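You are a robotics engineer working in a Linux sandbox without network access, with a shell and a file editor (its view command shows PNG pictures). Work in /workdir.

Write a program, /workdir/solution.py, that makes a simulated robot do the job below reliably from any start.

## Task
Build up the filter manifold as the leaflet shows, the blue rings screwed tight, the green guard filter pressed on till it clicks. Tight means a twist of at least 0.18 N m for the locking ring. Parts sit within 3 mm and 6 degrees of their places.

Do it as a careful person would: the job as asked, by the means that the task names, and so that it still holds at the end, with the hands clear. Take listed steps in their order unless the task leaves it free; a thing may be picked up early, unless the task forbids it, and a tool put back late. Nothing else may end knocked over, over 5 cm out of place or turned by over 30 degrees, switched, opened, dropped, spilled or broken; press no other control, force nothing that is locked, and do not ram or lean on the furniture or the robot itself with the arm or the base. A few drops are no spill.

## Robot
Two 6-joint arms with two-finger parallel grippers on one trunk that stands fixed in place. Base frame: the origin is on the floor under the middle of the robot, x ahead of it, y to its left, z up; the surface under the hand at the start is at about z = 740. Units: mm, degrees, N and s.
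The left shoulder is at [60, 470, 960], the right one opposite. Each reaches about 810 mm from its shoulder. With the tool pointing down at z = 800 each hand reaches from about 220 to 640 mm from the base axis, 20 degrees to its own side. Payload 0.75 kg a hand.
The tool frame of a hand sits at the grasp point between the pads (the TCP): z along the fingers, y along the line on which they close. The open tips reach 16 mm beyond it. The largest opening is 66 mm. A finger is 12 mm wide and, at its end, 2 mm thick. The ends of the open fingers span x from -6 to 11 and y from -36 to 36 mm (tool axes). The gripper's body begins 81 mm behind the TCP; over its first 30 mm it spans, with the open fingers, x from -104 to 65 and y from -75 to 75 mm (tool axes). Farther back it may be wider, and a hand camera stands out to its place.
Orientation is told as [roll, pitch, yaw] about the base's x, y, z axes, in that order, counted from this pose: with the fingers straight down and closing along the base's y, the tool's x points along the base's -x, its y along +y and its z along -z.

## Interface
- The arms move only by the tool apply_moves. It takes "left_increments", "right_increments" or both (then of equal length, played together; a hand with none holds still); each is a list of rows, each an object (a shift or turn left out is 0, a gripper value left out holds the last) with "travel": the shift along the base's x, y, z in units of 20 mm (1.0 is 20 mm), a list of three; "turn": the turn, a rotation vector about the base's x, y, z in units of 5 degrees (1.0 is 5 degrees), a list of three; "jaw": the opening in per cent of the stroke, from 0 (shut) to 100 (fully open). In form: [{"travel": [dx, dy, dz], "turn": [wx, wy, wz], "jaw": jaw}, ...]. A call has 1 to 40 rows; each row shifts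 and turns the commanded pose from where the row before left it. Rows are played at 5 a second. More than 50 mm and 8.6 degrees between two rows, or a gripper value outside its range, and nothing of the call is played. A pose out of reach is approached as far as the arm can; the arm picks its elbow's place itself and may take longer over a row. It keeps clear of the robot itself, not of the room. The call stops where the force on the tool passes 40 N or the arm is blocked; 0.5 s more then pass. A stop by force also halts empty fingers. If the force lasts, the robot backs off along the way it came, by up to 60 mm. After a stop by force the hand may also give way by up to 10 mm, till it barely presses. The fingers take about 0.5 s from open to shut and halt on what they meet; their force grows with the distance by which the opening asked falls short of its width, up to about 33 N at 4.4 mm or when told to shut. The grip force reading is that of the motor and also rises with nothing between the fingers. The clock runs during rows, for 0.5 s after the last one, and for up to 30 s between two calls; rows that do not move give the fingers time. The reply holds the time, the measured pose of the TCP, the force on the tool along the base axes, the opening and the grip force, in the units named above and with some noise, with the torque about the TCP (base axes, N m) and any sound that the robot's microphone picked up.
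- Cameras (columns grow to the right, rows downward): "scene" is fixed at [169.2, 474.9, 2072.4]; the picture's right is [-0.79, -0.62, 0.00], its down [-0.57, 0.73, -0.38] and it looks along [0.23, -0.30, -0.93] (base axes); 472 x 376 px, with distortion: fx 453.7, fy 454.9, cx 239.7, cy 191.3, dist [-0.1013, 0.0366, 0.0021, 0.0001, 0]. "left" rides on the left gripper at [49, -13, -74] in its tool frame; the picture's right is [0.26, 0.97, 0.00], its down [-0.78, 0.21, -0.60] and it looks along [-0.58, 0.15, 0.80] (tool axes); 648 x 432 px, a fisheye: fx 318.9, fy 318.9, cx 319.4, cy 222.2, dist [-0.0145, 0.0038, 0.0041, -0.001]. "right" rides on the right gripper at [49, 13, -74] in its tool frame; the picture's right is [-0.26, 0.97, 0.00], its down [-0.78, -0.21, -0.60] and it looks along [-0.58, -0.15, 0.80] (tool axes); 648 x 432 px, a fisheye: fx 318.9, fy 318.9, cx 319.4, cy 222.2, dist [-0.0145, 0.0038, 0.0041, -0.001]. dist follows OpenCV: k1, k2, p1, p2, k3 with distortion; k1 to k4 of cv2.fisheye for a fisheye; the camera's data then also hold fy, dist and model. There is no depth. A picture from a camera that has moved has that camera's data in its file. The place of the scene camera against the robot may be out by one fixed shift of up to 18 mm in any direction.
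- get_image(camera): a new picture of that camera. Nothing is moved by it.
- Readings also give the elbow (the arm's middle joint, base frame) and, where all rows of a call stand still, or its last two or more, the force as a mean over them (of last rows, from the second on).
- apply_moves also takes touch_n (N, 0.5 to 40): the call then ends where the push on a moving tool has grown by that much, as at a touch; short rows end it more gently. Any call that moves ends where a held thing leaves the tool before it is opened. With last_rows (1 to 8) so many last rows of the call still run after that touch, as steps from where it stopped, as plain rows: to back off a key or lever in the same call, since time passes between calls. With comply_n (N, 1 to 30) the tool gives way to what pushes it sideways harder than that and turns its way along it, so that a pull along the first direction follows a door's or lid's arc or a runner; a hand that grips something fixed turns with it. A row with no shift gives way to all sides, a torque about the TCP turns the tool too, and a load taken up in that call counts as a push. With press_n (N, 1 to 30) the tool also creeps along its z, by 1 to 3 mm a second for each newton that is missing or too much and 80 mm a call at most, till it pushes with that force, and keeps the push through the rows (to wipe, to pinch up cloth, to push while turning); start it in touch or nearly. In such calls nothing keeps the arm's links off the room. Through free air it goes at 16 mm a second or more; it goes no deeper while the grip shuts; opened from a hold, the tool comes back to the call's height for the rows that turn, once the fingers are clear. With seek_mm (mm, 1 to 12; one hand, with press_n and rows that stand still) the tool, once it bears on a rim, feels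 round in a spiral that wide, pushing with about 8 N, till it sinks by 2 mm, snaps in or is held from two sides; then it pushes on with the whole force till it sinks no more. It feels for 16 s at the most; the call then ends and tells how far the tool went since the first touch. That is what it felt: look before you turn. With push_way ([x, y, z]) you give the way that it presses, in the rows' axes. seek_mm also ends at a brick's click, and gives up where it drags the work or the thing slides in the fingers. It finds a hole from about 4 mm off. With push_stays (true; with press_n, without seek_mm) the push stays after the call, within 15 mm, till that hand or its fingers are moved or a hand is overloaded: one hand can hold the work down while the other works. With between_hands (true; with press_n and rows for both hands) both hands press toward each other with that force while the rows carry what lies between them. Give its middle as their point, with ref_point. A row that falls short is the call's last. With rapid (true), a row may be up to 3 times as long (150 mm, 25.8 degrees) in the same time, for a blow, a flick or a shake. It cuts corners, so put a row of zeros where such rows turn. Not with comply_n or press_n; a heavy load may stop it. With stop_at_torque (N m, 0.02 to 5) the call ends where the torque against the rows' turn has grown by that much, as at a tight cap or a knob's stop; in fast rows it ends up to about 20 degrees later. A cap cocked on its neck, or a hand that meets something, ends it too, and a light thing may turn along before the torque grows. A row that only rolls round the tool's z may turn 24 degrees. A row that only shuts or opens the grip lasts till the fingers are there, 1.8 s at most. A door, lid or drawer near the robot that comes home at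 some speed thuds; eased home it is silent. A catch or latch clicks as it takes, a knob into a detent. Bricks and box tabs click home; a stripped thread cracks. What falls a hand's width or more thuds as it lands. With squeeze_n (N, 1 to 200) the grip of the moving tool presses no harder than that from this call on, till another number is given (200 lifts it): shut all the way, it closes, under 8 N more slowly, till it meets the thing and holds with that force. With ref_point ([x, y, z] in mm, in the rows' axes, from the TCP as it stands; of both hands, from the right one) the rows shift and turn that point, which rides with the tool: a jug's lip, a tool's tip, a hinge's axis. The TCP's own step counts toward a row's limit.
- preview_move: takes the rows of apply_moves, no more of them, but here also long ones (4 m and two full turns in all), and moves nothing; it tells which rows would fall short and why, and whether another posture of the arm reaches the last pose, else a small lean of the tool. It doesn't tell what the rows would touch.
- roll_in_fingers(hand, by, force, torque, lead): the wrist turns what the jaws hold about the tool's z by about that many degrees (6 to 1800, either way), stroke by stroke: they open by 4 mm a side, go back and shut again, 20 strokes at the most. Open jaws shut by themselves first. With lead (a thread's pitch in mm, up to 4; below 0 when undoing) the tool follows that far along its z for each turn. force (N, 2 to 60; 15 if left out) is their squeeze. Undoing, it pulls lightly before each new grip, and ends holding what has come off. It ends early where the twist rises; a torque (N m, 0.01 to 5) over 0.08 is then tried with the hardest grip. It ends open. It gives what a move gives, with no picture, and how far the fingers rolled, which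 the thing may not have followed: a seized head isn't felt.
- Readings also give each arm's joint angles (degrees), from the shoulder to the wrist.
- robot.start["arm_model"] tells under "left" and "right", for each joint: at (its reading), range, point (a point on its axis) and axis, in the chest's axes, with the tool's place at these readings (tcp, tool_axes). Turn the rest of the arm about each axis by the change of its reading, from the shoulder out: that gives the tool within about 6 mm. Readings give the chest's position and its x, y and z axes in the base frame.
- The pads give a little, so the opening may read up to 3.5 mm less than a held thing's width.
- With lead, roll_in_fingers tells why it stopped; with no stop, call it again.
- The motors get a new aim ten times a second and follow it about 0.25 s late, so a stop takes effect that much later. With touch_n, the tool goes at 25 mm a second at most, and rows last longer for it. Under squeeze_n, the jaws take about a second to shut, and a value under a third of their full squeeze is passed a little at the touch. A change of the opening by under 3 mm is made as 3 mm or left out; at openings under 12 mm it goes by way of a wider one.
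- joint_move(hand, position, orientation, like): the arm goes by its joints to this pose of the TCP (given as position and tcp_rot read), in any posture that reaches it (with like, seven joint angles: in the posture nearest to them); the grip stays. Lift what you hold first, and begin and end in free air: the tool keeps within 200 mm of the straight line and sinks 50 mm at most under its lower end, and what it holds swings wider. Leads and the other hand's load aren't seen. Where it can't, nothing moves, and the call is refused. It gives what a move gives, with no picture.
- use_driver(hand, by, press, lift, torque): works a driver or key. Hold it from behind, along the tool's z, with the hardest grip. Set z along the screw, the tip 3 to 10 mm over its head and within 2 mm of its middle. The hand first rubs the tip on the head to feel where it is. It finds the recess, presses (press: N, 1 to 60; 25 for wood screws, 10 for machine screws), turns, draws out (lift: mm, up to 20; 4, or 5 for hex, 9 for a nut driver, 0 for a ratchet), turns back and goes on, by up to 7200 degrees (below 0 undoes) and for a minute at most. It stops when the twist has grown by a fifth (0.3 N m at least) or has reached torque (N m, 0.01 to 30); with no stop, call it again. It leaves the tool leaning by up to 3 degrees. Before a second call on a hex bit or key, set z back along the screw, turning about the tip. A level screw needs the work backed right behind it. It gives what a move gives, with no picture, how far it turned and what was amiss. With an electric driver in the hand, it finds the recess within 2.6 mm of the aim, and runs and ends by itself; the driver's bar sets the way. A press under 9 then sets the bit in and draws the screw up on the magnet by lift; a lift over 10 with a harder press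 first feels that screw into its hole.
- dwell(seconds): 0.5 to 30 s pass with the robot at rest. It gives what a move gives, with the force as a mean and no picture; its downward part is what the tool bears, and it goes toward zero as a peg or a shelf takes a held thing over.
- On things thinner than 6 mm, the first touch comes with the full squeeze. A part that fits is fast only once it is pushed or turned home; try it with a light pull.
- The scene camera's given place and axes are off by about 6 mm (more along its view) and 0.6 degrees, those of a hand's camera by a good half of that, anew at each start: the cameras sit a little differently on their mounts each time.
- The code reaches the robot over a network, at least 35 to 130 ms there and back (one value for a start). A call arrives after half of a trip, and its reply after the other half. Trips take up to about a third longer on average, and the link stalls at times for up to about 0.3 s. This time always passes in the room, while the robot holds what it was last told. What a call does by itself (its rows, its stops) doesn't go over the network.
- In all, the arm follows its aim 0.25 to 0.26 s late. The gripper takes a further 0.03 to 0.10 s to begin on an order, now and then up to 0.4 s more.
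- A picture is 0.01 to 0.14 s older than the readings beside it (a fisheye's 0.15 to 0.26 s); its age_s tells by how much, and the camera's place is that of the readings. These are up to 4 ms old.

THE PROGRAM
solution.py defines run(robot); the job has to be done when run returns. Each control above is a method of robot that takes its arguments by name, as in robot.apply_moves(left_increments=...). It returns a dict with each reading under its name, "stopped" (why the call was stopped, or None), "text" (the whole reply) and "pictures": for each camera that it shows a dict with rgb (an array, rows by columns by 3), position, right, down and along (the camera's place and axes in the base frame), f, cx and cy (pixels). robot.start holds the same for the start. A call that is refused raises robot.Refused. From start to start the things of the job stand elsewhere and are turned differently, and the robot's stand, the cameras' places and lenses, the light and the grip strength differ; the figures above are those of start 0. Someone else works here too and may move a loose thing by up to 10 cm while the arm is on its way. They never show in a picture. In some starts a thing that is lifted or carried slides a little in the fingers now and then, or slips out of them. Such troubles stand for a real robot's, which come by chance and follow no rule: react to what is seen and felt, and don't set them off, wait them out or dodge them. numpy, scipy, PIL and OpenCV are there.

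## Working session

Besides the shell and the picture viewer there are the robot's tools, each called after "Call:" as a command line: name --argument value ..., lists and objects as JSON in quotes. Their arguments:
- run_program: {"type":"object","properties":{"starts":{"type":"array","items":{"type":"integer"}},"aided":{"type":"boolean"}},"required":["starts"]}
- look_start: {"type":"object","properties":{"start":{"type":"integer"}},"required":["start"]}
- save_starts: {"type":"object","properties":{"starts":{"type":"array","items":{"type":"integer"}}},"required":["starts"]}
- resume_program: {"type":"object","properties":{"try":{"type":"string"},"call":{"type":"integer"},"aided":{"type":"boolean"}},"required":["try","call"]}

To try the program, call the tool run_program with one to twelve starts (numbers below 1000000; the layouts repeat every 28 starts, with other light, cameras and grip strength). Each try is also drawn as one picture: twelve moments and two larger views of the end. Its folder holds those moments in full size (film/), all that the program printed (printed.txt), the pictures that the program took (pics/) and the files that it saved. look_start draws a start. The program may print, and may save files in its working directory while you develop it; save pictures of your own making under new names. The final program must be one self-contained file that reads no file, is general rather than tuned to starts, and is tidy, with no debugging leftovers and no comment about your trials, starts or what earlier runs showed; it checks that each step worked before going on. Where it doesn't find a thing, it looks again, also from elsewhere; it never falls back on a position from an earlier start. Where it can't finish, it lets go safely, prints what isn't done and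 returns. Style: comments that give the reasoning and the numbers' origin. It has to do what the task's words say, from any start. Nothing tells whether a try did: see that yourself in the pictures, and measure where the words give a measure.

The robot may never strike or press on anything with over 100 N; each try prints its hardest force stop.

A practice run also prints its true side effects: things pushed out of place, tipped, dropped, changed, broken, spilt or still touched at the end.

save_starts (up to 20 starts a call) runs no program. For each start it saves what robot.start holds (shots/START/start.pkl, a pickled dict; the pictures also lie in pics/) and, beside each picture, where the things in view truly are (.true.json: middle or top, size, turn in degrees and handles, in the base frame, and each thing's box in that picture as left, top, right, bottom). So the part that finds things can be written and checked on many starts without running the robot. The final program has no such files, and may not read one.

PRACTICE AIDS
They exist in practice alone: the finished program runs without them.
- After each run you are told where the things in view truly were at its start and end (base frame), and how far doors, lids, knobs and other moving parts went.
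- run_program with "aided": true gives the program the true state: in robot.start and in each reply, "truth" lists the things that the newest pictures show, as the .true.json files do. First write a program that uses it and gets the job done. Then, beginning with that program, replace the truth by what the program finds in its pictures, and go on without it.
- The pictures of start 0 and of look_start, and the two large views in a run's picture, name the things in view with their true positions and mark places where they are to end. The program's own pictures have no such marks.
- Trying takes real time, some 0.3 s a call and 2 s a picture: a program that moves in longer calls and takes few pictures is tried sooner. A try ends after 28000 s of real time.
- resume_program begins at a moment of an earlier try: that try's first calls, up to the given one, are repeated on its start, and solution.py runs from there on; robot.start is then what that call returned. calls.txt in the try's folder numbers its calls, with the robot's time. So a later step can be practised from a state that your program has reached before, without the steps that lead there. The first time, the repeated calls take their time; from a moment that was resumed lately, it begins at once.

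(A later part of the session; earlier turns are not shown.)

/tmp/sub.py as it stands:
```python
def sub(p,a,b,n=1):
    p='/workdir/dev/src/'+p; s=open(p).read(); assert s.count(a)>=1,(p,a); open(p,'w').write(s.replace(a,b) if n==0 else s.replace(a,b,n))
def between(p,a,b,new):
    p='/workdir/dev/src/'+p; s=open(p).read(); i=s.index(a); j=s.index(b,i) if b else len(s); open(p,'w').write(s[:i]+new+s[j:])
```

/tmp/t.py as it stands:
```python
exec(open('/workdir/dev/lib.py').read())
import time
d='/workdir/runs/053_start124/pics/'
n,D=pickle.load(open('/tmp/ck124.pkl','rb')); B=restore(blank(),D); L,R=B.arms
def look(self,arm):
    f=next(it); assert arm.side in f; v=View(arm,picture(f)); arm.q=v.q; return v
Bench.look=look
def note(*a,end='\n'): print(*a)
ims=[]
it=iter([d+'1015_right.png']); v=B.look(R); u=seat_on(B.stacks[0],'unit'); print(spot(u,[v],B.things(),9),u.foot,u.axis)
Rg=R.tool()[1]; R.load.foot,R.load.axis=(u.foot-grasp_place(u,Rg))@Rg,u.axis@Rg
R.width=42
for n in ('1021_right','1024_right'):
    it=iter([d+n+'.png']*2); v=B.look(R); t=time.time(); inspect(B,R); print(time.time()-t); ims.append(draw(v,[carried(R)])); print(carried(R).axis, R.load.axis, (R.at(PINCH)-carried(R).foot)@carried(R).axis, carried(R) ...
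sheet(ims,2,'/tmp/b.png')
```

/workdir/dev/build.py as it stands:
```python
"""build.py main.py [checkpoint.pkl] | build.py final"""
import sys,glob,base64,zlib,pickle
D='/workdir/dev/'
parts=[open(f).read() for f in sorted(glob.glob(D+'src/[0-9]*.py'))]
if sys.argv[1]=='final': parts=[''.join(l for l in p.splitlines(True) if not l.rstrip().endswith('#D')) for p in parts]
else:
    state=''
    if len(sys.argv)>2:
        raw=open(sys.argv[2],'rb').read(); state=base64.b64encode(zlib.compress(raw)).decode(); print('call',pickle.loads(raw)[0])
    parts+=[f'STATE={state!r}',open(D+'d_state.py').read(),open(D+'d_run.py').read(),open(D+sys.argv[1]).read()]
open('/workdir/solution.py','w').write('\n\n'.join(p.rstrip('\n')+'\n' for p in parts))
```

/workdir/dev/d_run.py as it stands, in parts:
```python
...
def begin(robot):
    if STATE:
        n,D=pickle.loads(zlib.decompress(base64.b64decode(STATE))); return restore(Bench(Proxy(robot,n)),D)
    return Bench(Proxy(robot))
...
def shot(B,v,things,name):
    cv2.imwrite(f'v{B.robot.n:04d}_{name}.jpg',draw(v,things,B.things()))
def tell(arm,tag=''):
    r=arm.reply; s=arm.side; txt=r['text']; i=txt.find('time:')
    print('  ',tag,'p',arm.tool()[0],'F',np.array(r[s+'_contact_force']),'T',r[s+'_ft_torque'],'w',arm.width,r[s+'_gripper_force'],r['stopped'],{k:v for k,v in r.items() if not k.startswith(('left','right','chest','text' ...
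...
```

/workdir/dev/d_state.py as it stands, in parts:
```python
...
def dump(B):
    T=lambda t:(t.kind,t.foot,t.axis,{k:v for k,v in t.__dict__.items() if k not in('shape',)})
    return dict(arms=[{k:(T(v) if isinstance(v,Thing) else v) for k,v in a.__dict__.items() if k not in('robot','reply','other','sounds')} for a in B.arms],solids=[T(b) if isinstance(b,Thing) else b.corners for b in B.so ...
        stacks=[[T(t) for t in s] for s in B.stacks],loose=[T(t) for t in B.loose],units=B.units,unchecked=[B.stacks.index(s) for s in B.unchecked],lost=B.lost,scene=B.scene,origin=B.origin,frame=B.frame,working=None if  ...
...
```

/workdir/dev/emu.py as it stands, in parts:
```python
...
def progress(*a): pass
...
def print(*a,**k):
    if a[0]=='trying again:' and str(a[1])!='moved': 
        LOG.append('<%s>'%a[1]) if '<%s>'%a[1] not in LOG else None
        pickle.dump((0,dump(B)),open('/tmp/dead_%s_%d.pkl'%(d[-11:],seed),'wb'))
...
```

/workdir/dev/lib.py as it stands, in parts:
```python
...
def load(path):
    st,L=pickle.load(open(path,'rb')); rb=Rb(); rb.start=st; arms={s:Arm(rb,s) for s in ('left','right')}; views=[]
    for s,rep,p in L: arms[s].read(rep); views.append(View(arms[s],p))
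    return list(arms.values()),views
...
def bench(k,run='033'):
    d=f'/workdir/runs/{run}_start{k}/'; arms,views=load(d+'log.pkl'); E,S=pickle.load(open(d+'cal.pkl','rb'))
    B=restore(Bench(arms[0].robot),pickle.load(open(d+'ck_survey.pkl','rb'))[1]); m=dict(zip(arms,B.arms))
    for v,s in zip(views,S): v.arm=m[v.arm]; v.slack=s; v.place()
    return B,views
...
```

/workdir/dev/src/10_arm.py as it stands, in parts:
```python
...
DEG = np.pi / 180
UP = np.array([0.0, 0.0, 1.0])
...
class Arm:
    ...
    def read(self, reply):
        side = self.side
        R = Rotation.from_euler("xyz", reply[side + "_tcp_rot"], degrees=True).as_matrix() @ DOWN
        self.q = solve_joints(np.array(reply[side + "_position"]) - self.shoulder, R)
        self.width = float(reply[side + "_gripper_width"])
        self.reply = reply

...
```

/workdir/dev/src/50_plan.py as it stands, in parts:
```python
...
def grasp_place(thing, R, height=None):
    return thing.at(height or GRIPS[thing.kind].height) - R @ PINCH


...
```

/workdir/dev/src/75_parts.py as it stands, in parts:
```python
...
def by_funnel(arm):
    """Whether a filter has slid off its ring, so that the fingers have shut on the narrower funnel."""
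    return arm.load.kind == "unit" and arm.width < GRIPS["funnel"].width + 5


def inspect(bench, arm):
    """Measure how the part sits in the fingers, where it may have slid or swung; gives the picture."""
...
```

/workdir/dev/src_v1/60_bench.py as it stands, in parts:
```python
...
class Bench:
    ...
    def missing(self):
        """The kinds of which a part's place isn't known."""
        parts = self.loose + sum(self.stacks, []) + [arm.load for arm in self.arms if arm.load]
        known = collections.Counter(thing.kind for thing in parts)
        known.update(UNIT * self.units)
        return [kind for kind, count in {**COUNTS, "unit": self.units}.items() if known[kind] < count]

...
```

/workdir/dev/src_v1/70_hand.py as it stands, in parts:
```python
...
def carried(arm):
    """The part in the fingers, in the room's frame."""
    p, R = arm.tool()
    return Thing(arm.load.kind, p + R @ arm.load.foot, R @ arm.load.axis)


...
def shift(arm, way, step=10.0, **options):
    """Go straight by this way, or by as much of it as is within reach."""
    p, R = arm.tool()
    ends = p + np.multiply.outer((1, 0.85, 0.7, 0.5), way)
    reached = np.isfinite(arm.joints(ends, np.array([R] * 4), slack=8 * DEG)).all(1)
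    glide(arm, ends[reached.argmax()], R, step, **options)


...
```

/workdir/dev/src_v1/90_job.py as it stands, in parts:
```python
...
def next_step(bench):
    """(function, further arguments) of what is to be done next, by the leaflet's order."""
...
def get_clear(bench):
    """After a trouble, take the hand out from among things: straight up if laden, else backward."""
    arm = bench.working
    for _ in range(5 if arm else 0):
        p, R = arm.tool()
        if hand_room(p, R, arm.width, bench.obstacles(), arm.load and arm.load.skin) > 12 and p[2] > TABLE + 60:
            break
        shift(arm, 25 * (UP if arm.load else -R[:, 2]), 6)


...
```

View /tmp/b.png

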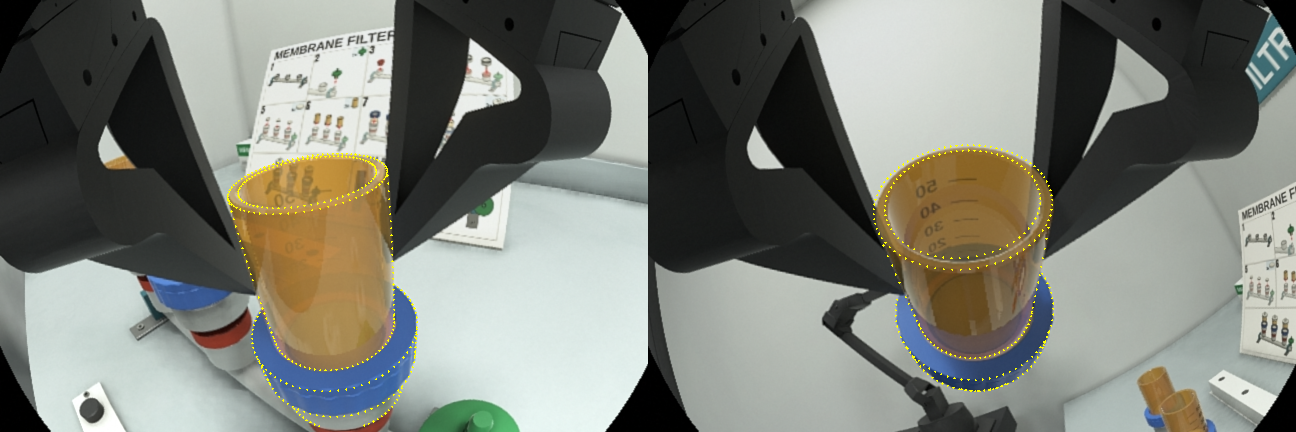

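```bash
cd /workdir/dev; cat >> /tmp/t.py <<'EOF'
R.load.foot,R.load.axis=(u.foot-grasp_place(u,Rg))@Rg,u.axis@Rg
B.working=R; B.scene=u.middle
pickle.dump((961,dump(B)),open('/tmp/ck124b.pkl','wb'))
print([[t.kind for t in s] for s in B.stacks],[t.kind for t in B.loose],B.units,B.missing())
EOF
python3 /tmp/t.py | tail -1
cat > t_regrip.py <<'EOF'
_present=present
def present(bench,arm):
    _present(bench,arm); return 15*DEG
def run(robot):
    B=begin(robot); B.robot.B=B; holder,arm=B.arms
    for a in B.arms: a.read(robot.start); a.lag=np.zeros(6); tell(a,a.side)
    try:
        try:
            shot(B,inspect(B,arm),[carried(arm)],'held'); shift(arm,UP*15); present(B,arm)
        except Trouble as e: print('TROUBLE',e); get_clear(B)
        for _ in range(8):
            step=next_step(B)
            if step[0] is fetch and step[1]=='lid': break
            try: step[0](B,*step[1:]); progress(B,step)
            except Trouble as e: print('TROUBLE',e); get_clear(B)
    finally: pickle.dump(B.robot.log,open('calls.pkl','wb'))
    print(' '*2100); print('END')
EOF
python3 build.py t_regrip.py /tmp/ck124b.pkl
```

```text
[['cup', 'bung'], ['cup', 'bung', 'unit'], ['cup', 'bung', 'unit'], ['nipple', 'guard']] ['lid', 'lid', 'lid'] 3 []
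call 961
```

Call:
resume_program --try "053_start124" --call 961

```text
start 124: the program ran to its end; ended at 1772 s after 132 calls; force stops 0; side effects: none; picture: runs/054_start124/film.png
truly, at the start (base frame, mm): rubber bung middle [534.0, 287.0, 754.0], turned -64.0 degrees; filter head middle [522.0, 367.0, 773.0], turned 13.0 degrees; frit disc middle [364.0, 165.0, 757.0], turned -90.0 degrees; filter funnel middle [594.0, -69.0, 771.0], turned 178.0 degrees; funnel lid middle [495.0, -178.0, 752.0], turned 9.0 degrees; rubber bung middle [447.0, 321.0, 754.0], turned 146.0 degrees; filter head middle [672.0, 264.0, 759.0], turned 79.0 degrees; frit disc middle [364.0, 95.0, 757.0], turned -90.0 degrees; filter funnel middle [542.0, 132.0, 771.0], turned -118.0 degrees; funnel lid middle [375.0, -98.0, 752.0], turned -139.0 degrees; rubber bung middle [355.0, 313.0, 754.0], turned 56.0 degrees; filter head middle [603.0, 365.0, 773.0], turned 169.0 degrees; frit disc middle [364.0, 25.0, 757.0], turned -90.0 degrees; filter funnel middle [657.0, -140.0, 771.0], turned 178.0 degrees; funnel lid middle [498.0, -270.0, 752.0], turned -161.0 degrees; locking ring middle [379.0, 535.0, 748.0], turned -158.0 degrees
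truly, at the end (base frame, mm): rubber bung middle [488.0, -6.0, 800.0], turned -150.0 degrees; filter head middle [489.0, 196.0, 817.0], turned -10.0 degrees; filter funnel middle [489.0, 96.0, 881.0], turned 27.0 degrees; funnel lid middle [495.0, -178.0, 752.0], turned 9.0 degrees; rubber bung middle [489.0, 196.0, 800.0], turned 120.0 degrees; filter head middle [488.0, 96.0, 817.0], turned 44.0 degrees; filter funnel middle [489.0, 196.0, 881.0], turned -122.0 degrees; funnel lid middle [375.0, -98.0, 752.0], turned -139.0 degrees; rubber bung middle [488.0, 96.0, 800.0], turned 30.0 degrees; filter head middle [488.0, -6.0, 817.0], turned 58.0 degrees; filter funnel middle [488.0, -7.0, 881.0], turned 126.0 degrees; funnel lid middle [498.0, -270.0, 752.0], turned -161.0 degrees; locking ring middle [488.0, -6.0, 850.0], turned 9.0 degrees; locking ring middle [489.0, 196.0, 850.0], turned -79.0 degrees; locking ring middle [488.0, 96.0, 850.0], turned 19.0 degrees; guard filter middle [489.0, -65.0, 811.0], turned -139.0 degrees
)(-1.2 -0.6 0.2|-2)(-0.5 -0.6 -0.4|-2)(-1.4 -0.7 -2.3|-2)(-1.8 -0.6 -2.9|0)(-0.0 -0.5 -1.7|0) >(-0.0 -0.5 5.8|0)(0.5 -0.3 1.6|-3)(-0.0 -0.0 -0.7|0) >(-0.0 -0.0 25.8|0)(0.0 0.0 18.5|-1)(-0.3 0.2 9.2|-2)(0.4 0.1 2.4|2)(0.7 0.1 2.4|2) >end [1.2 0.  0.9] {'None'}
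 sight bung [ 0.1 -0.3  0.5] deg 0.0 0.69 35
PLACED unit [-0.3 -0.4  0.1] deg 0.6 0.68 340 1
== DONE tighten call 1093 t 1771.8 cpu 13
                                                                                                                                                                                                                                                                                                                                                                                                                                                                                                                                                                                                                                                                                                                                                                                                                                                                                                                                                                                                                                                                                                                                                                                                                                                                                                                                                                                                                                                                                                                                                                                                                                                                                                                                                                                                                                                                                                                                                                                                                                                                                                                                                                                    
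END
```

```bash
cd /workdir/runs/054_start124; cut -c1-400 printed.txt | grep -v '^ *$'; ls
```

```text
   left p [ 250.8  498.1 1053.8] F [-0.3  0.   0.3] T [0.02, 0.03, 0.01] w 66.0 0.0 None {'arm_model': {'left': {'at': [24.59, 9.92, 0.0, 89.02, -0.04, 82.03, 24.45], 'range': [[-175.0, 175.0], [-104.0, 70.0], [0.0, 0.0], [2.0, 178.0], [-175.0, 175.0], [-105.0, 126.0], [-175.0, 175.0]], 'point': [[60.0, 470.0, -48.0], [60.0, 470.0, 0.0], [60.0, 470.0, 0.0], [160.3, 424.1, 285.3], [340.0, 341.9, 25
   right p [488.4  -6.8 900.1] F [11.3 11.7  0.7] T [-0.13, 0.16, 0.04] w 41.7 33.3 None {'arm_model': {'left': {'at': [24.59, 9.92, 0.0, 89.02, -0.04, 82.03, 24.45], 'range': [[-175.0, 175.0], [-104.0, 70.0], [0.0, 0.0], [2.0, 178.0], [-175.0, 175.0], [-105.0, 126.0], [-175.0, 175.0]], 'point': [[60.0, 470.0, -48.0], [60.0, 470.0, 0.0], [60.0, 470.0, 0.0], [160.3, 424.1, 285.3], [340.0, 341.9, 25
inspect [17.3  0.3 29.4] deg 0.6 0.63 w 41.70
TROUBLE the filter has slid in the fingers
PLAN unit right [22.2  0.2 43.7] slant 30 cost 0.8 level 0 [491.2  -4.2 740.1]
inspect [17.  -0.2 30. ] deg 0.4 0.62 w 41.70
 sight bung [0. 0. 0.] deg 0.0 0.00 0
(-2.0 1.0 10.8|-1)(0.3 0.4 2.9|-2)(-0.1 0.4 0.2|-5) >(-0.1 0.4 7.7|-5)(-0.3 0.1 2.8|-5)(-0.9 -0.4 -1.6|-5) >(-0.9 -0.4 24.9|-5)(-1.5 -0.2 15.2|-2)(-1.5 -0.5 4.0|-1)(0.9 -0.3 1.7|-2)(1.0 -0.2 1.7|-2)(1.0 -0.2 1.6|-3) >end [ 1.2 -0.3  0. ] {'None'}
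 sight bung [-0.1 -0.1  0.1] deg 0.0 0.70 25
PLACED unit [-0.   0.1 -0.1] deg 0.8 0.73 296 1
== DONE carry_on call 983 t 1622.3 cpu 7
LIFTOUT right slant 30 1.15
 route [  0.   0.   0. -17. -20.  43.] cost 50
hover [-0.2 -0.   0.2] deg 0.1 0.67
(-7.2 -0.8 10.0|0)(0.5 -0.5 4.2|-0)(1.5 -0.1 3.4|-0)(0.7 -0.1 0.6|-1)shut [ 1.  -0.3  0.9] 58.20
TROUBLE the right arm was stopped: stopped in row 9 (right hand): the held thing left the tool; the commanded pose is now the measured one
PLAN unit right [ 6.3 -0.  14.5] slant 30 cost 0.8 level 0 [491.2  -4.2 740.1]
inspect [21.6  0.3 34. ] deg 4.9 0.61 w 41.70
 sight bung [1.3 0.4 0.1] deg 0.0 0.32 10
(-0.7 1.5 10.2|-1)(1.0 0.1 5.4|-2)(0.1 0.2 2.9|-3)(0.1 0.2 2.7|-4)(-0.1 0.1 2.5|-2)(-0.2 0.0 2.2|-2)(0.3 0.0 2.2|-2)(0.2 0.1 1.9|-2)(-0.4 0.2 -0.0|-4) >(-0.4 0.2 7.5|-4)(0.3 -0.1 2.4|-4)(0.6 0.1 1.6|-4)(0.6 -0.0 0.6|-3) >(0.6 -0.0 27.1|-3)(-0.6 -0.0 16.8|-3)(-1.1 0.0 7.0|-3)(-0.3 -0.2 1.4|0)(-0.2 -0.2 1.3|2)(-0.1 -0.3 1.3|1) >end [ 0.1 -0.5 -0.2] {'None'}
 sight bung [0. 0. 0.] deg 0.0 0.00 0
PLACED unit [-0.8 -0.7  0. ] deg 0.9 0.72 240 1
== DONE carry_on call 1017 t 1664.9 cpu 10
LIFTOUT right slant 30 1.15
 route [  0.   0.   0. -16. -20.  43.] cost 50
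hover [-0.1 -0.   0.1] deg 0.2 0.67
(-7.0 -2.0 8.7|-0)(0.3 -0.4 2.8|-0)(0.4 0.2 0.4|1)shut [ 0.6 -0.1  1. ] 57.90
inspect [1.1 0.1 0. ] deg 0.3 0.67 w 57.90
LIFT 0.29 0.76
MEET 165.00 8 6.02 7.04 6.23
 route [ 0.  0. 40.  0.  0.  0.] cost 40
inspect [ 1.6 -0.1 -0.2] deg 0.9 0.67 w 57.90
left sees [0.  0.9 2.2] 0.67
left sees [-0.4  0.6 -0.1] 0.65
shut [-1.5 -0.2 -0.7] 48.90
[0.17 0.08 57.9][0.17 0.11 57.9][0.13 0.13 57.9]right sees [ 2.3  2.5 -1.3] 0.67
right sees [-0.1 -0.4 -0.1] 0.72
shut [-1.2  0.1  0.7] 58.20
[0.14 0.05 58.2][0.19 0.10 58.2][0.15 0.09 58.2]right sees [ 1.   2.2 -0.8] 0.58
right sees [ 0.6 -0.6 -0.4] 0.73
shut [-1.   0.6 -1.1] 57.60
[0.18 0.08 57.6][0.49 0.30 57.6]inspect [1.7 0.  1.1] deg 0.7 0.71 w 57.60
inspect [1.5 0.4 0.9] deg 0.8 0.67 w 57.60
 sight bung [-0.8 -0.5 -0.5] deg 0.0 0.74 57
(0.4 -1.9 18.9|0)(-0.3 -1.8 6.0|-3)(-0.4 -1.3 3.1|-2)(-0.1 -0.8 2.4|-2)(-1.2 -0.6 0.2|-2)(-0.5 -0.6 -0.4|-2)(-1.4 -0.7 -2.3|-2)(-1.8 -0.6 -2.9|0)(-0.0 -0.5 -1.7|0) >(-0.0 -0.5 5.8|0)(0.5 -0.3 1.6|-3)(-0.0 -0.0 -0.7|0) >(-0.0 -0.0 25.8|0)(0.0 0.0 18.5|-1)(-0.3 0.2 9.2|-2)(0.4 0.1 2.4|2)(0.7 0.1 2.4|2) >end [1.2 0.  0.9] {'None'}
 sight bung [ 0.1 -0.3  0.5] deg 0.0 0.69 35
PLACED unit [-0.3 -0.4  0.1] deg 0.6 0.68 340 1
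== DONE tighten call 1093 t 1771.8 cpu 13
END
calls.pkl
calls.txt
ck_1017.pkl
ck_1093.pkl
ck_983.pkl
film
film.png
looks.pkl
pics
printed.txt
solution.py
v0962_held.jpg
v0968_unit_over.jpg
v0983_unit_placed.jpg
v0985_unit_hover.jpg
v0995_unit_over.jpg
v1017_unit_placed.jpg
v1019_unit_hover.jpg
v1025_unit_held.jpg
v1030_holder.jpg
v1032_holder.jpg
v1044_holder.jpg
v1046_holder.jpg
v1057_holder.jpg
v1059_holder.jpg
v1073_unit_over.jpg
v1093_unit_placed.jpg
```

```bash
cd /workdir/dev; cat > /tmp/e.py <<'EOF'
exec(open('/tmp/sub.py').read())
sub('90_job.py','''    arm = bench.working
    for _ in range(5 if arm else 0):
''','''    arm = bench.working
    if arm and arm.load and by_funnel(arm):  # the filter now hangs lower than it was thought to
        inspect(bench, arm)
    for _ in range(5 if arm else 0):
''')
EOF
python3 /tmp/e.py; python3 build.py final; python3 lint.py ../solution.py; cp ../solution.py final_v4.py; diff final_v3.py final_v4.py | head -220; ls -l --time-style=full-iso ../runs/054_start124 | cut -c30- | head -12; ls -ld --time-style=full-iso ../runs/05[0-4]* | cut -c30-; uptime; nproc
```

```text
unused top ['run']
unused methods []
unused attrs set()
__init__ never given faint
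__init__ never given soft
__init__ never given axis
long [] lines 2534
['            print("trying again:", trouble)', '            print("trying again:", trouble)', '            print("%s broke off: %r" % (part.__name__, error))', '    print("not done: " + ", ".join(undone(bench)) if undone(bench) else "the manifold is built up")']
1697a1698,1702
> def by_funnel(arm):
>     """Whether a filter has slid off its ring, so that the fingers have shut on the narrower funnel."""
>     return arm.load.kind == "unit" and arm.width < GRIPS["funnel"].width + 5
> 
> 
1700c1705,1708
<     view, R, thing = bench.look(arm), arm.tool()[1], carried(arm)
---
>     view, R, guesses = bench.look(arm), arm.tool()[1], [carried(arm)]
>     if by_funnel(arm):  # they may be anywhere along it
>         axis = guesses[0].axis
>         guesses += [Thing("unit", arm.at(PINCH) - axis * height, axis) for height in range(78, 125, 9)]
1703,1704c1711,1713
<         locate(thing, [view], (), swings, level_grid(reach, 1.5)[:, [0, 2, 1]] @ R.T, arm.at(PINCH),
<                spread=(3, 0.5, 3), tilt=(0.02, 0.15, 0.02), frame=R)
---
>         thing = max(guesses, key=lambda guess: locate(
>             guess, [view], (), swings, level_grid(reach, 1.5)[:, [0, 2, 1]] @ R.T, arm.at(PINCH),
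>             spread=(3, 0.5, 3), tilt=(0.02, 0.15, 0.02), frame=R))
2266a2276,2281
> def check_grip(arm):
>     """A filter that hangs by its funnel has to be set back and taken anew."""
>     if by_funnel(arm):
>         raise Trouble("the filter has slid in the fingers")
> 
> 
2268a2284
>     check_grip(arm)
2277a2294
>     check_grip(arm)
2281,2285c2298,2300
< def take_head(bench, holder, filter_):
<     """Close the free hand on the head of the filter that the other one holds out."""
<     p, R = holder_pose(filter_)
<     way = route(holder, holder.joints(p - HOVER * R[:, 2], R, slack=8 * DEG), 66, bench.obstacles() + [filter_])
<     holder.follow([(q, 40) for q in way], 66)
---
> def close_on(bench, hand, filter_, pose_for, width):
>     """Shut a hand on the filter that the other one holds. Each arm is some millimetres out, and
>     springs back when it is let go, so the hand finds its way by pictures."""
2287,2288c2302
<         view = bench.look(holder)
<         line = np.linspace(-reach, reach, 9)
---
>         view, was, line = bench.look(hand), filter_.copy(), np.linspace(-reach, reach, 9)
2291,2293c2305,2308
<             raise Trouble("the filter does not hang whole from its ring")
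<         p, R = holder_pose(filter_)
<         glide(holder, p - back * R[:, 2], R, step=7)
---
>             filter_.foot, filter_.axis = was.foot, was.axis
>             raise Trouble("the filter is not seen whole in the other hand")
>         p, R = pose_for(filter_)
>         glide(hand, p - back * R[:, 2], R, step=7)
2295,2299c2310,2324
<         if np.abs((holder.tool()[0] - p) @ R).max() > 1.8:
<             glide(holder, p, R, step=5)
<     grip(holder, 0)
<     if abs(holder.width - GRIPS["head"].width) > 3.5:
<         raise Trouble("the second hand did not get the head")
---
>         if np.abs((hand.tool()[0] - p) @ R).max() > 1.8:
>             glide(hand, p, R, step=5)
>     grip(hand, 0)
>     if abs(hand.width - width) > 3.5:
>         raise Trouble("the %s hand did not get the filter right" % hand.side)
>     hand.load = filter_.copy()
>     hold(hand, filter_)
> 
> 
> def take_head(bench, holder, filter_):
>     p, R = holder_pose(filter_)
>     way = route(holder, holder.joints(p - HOVER * R[:, 2], R, slack=8 * DEG), 66, bench.obstacles() + [filter_])
>     holder.follow([(q, 40) for q in way], 66)
>     check_grip(holder.other)
>     close_on(bench, holder, filter_, holder_pose, GRIPS["head"].width)
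2303c2328
<     """Turn the ring against the held head, stroke by stroke, till both wrists feel the twist."""
---
>     """Turn the ring against the held head; gives whether both wrists came to feel the twist."""
2307,2316c2332,2347
<     way = way[np.isfinite(way).all(1)]
<     for _ in range(int(720 * DEG / sweep)):
<         at_rest = np.array(arm.reply[holder.side + "_ft_torque"])
<         for q in way[1:]:
<             arm.follow([(q, 10)], rest=False)
<             felt = arm.reply[arm.side + "_ft_torque"] @ filter_.axis
<             held = (at_rest - arm.reply[holder.side + "_ft_torque"]) @ filter_.axis
<             if felt > TWIST and held > 0.6 * TWIST:
<                 return
<         load = arm.load
---
>     at_rest = np.array(arm.reply[holder.side + "_ft_torque"])
>     for q in way[np.isfinite(way).all(1)][1:]:
>         arm.follow([(q, 10)], rest=False)
>         felt = arm.reply[arm.side + "_ft_torque"] @ filter_.axis
>         held = (at_rest - arm.reply[holder.side + "_ft_torque"]) @ filter_.axis
>         if felt > TWIST and held > 0.6 * TWIST:
>             return True
>     return False
> 
> 
> def regrip(bench, arm, R, sweep):
>     """Take the ring anew with the tool's axes R, at the stroke's start. The fingers go back 30 mm
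>     up the funnel, where they have 12 mm of room a side instead of the ring's 4."""
>     filter_, axes = carried(arm), spin(np.outer(np.linspace(-sweep, 0, 6), carried(arm).axis)) @ R
>     for attempt in range(4):
>         arm.other.aim(arm.other.q, 8)
2318,2324c2349,2365
<         arm.follow([(q, 14) for q in way[-2::-3]] + [(way[0], 14)])
<         grip(arm, 0)
<         if arm.width > GRIPS["unit"].width - 3:
<             arm.load = load
<         else:
<             raise Trouble("the fingers missed the ring")
<     raise Trouble("the ring does not come tight")
---
>         shift(arm, -30 * arm.tool()[1][:, 2])
>         way = arm.joints(grasp_place(filter_, axes) - 30 * axes[..., 2], axes, slack=8 * DEG)
>         arm.follow([(q, 14) for q in way[-1 if attempt else 0:] if np.isfinite(q).all()] or [(arm.q, 14)])
>         with contextlib.suppress(Trouble):
>             return close_on(bench, arm, filter_, lambda seen: (grasp_place(seen, R), R), GRIPS["unit"].width)
>     raise Trouble("the fingers missed the ring")
> 
> 
> def part_hands(bench, arm):
>     """Take one hand off the filter and to its rest: the holder, unless it alone has the filter."""
>     spare = arm if arm.other.load and not arm.load else arm.other
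>     bench.working = spare.other
>     spare.other.aim(spare.other.q, 8)
>     let_go(spare, 66)
>     for _ in range(1 + (spare is arm)):  # the funnel reaches far in between the fingers on the ring
>         back_off(spare)
>     spare.follow([(posture(spare, *REST), 40)])
2354c2395
<     sweep = present(bench, arm)
---
>     sweep, R = present(bench, arm), arm.tool()[1]
2357,2359c2398,2404
<         twist(arm, holder, sweep)
<         filter_.tight = True
<         arm.aim(arm.q, 8)
---
>         turned = 0
>         while not twist(arm, holder, sweep):
>             turned += sweep
>             if turned > 720 * DEG:
>                 raise Trouble("the ring does not come tight")
>             regrip(bench, arm, R, sweep)
>         arm.load.tight = True
2361,2363c2406
<         let_go(holder, 66)
<         back_off(holder)
<         holder.follow([(posture(holder, *REST), 40)])
---
>         part_hands(bench, arm)
2400a2444,2445
>     if arm and arm.load and by_funnel(arm):  # the filter now hangs lower than it was thought to
>         inspect(bench, arm)

751 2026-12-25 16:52:37.005122652 +0000 calls.pkl
273 1970-01-01 00:00:00.000000000 +0000 calls.txt
599 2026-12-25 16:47:07.518799410 +0000 ck_1017.pkl
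617 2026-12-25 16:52:37.002784613 +0000 ck_1093.pkl
600 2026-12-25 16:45:18.840292622 +0000 ck_983.pkl
096 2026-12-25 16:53:42.142781688 +0000 film
383 1970-01-01 00:00:00.000000000 +0000 film.png
345 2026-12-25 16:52:34.770784713 +0000 looks.pkl
096 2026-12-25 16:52:36.430130494 +0000 pics
157 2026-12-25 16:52:37.005122652 +0000 printed.txt
041 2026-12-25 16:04:44.050913634 +0000 solution.py
8 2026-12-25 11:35:49.539638217 +0000 ../runs/050_start80
6 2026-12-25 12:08:18.191550705 +0000 ../runs/051_start111
6 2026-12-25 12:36:45.171474047 +0000 ../runs/051_start112
6 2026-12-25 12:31:35.643487947 +0000 ../runs/051_start113
6 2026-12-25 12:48:44.243441754 +0000 ../runs/051_start114
6 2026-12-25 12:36:37.159474406 +0000 ../runs/051_start115
6 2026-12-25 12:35:24.275477679 +0000 ../runs/051_start94
6 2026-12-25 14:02:18.775243502 +0000 ../runs/052_start116
6 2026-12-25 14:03:45.339239615 +0000 ../runs/052_start117
6 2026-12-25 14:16:48.839204429 +0000 ../runs/052_start118
6 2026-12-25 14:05:58.215233647 +0000 ../runs/052_start120
6 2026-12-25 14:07:25.415229731 +0000 ../runs/052_start121
6 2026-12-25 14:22:18.751189613 +0000 ../runs/052_start139
6 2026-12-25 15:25:34.047019170 +0000 ../runs/053_start123
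6 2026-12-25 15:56:37.990935462 +0000 ../runs/053_start124
6 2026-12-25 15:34:25.986995281 +0000 ../runs/053_start125
6 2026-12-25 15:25:23.235019656 +0000 ../runs/053_start126
6 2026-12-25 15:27:16.399014574 +0000 ../runs/053_start128
6 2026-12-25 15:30:20.411006310 +0000 ../runs/053_start131
6 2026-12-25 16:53:42.158781687 +0000 ../runs/054_start124
 16:54:40 up 20:25,  0 users,  load average: 0.08, 0.02, 0.01
2
```

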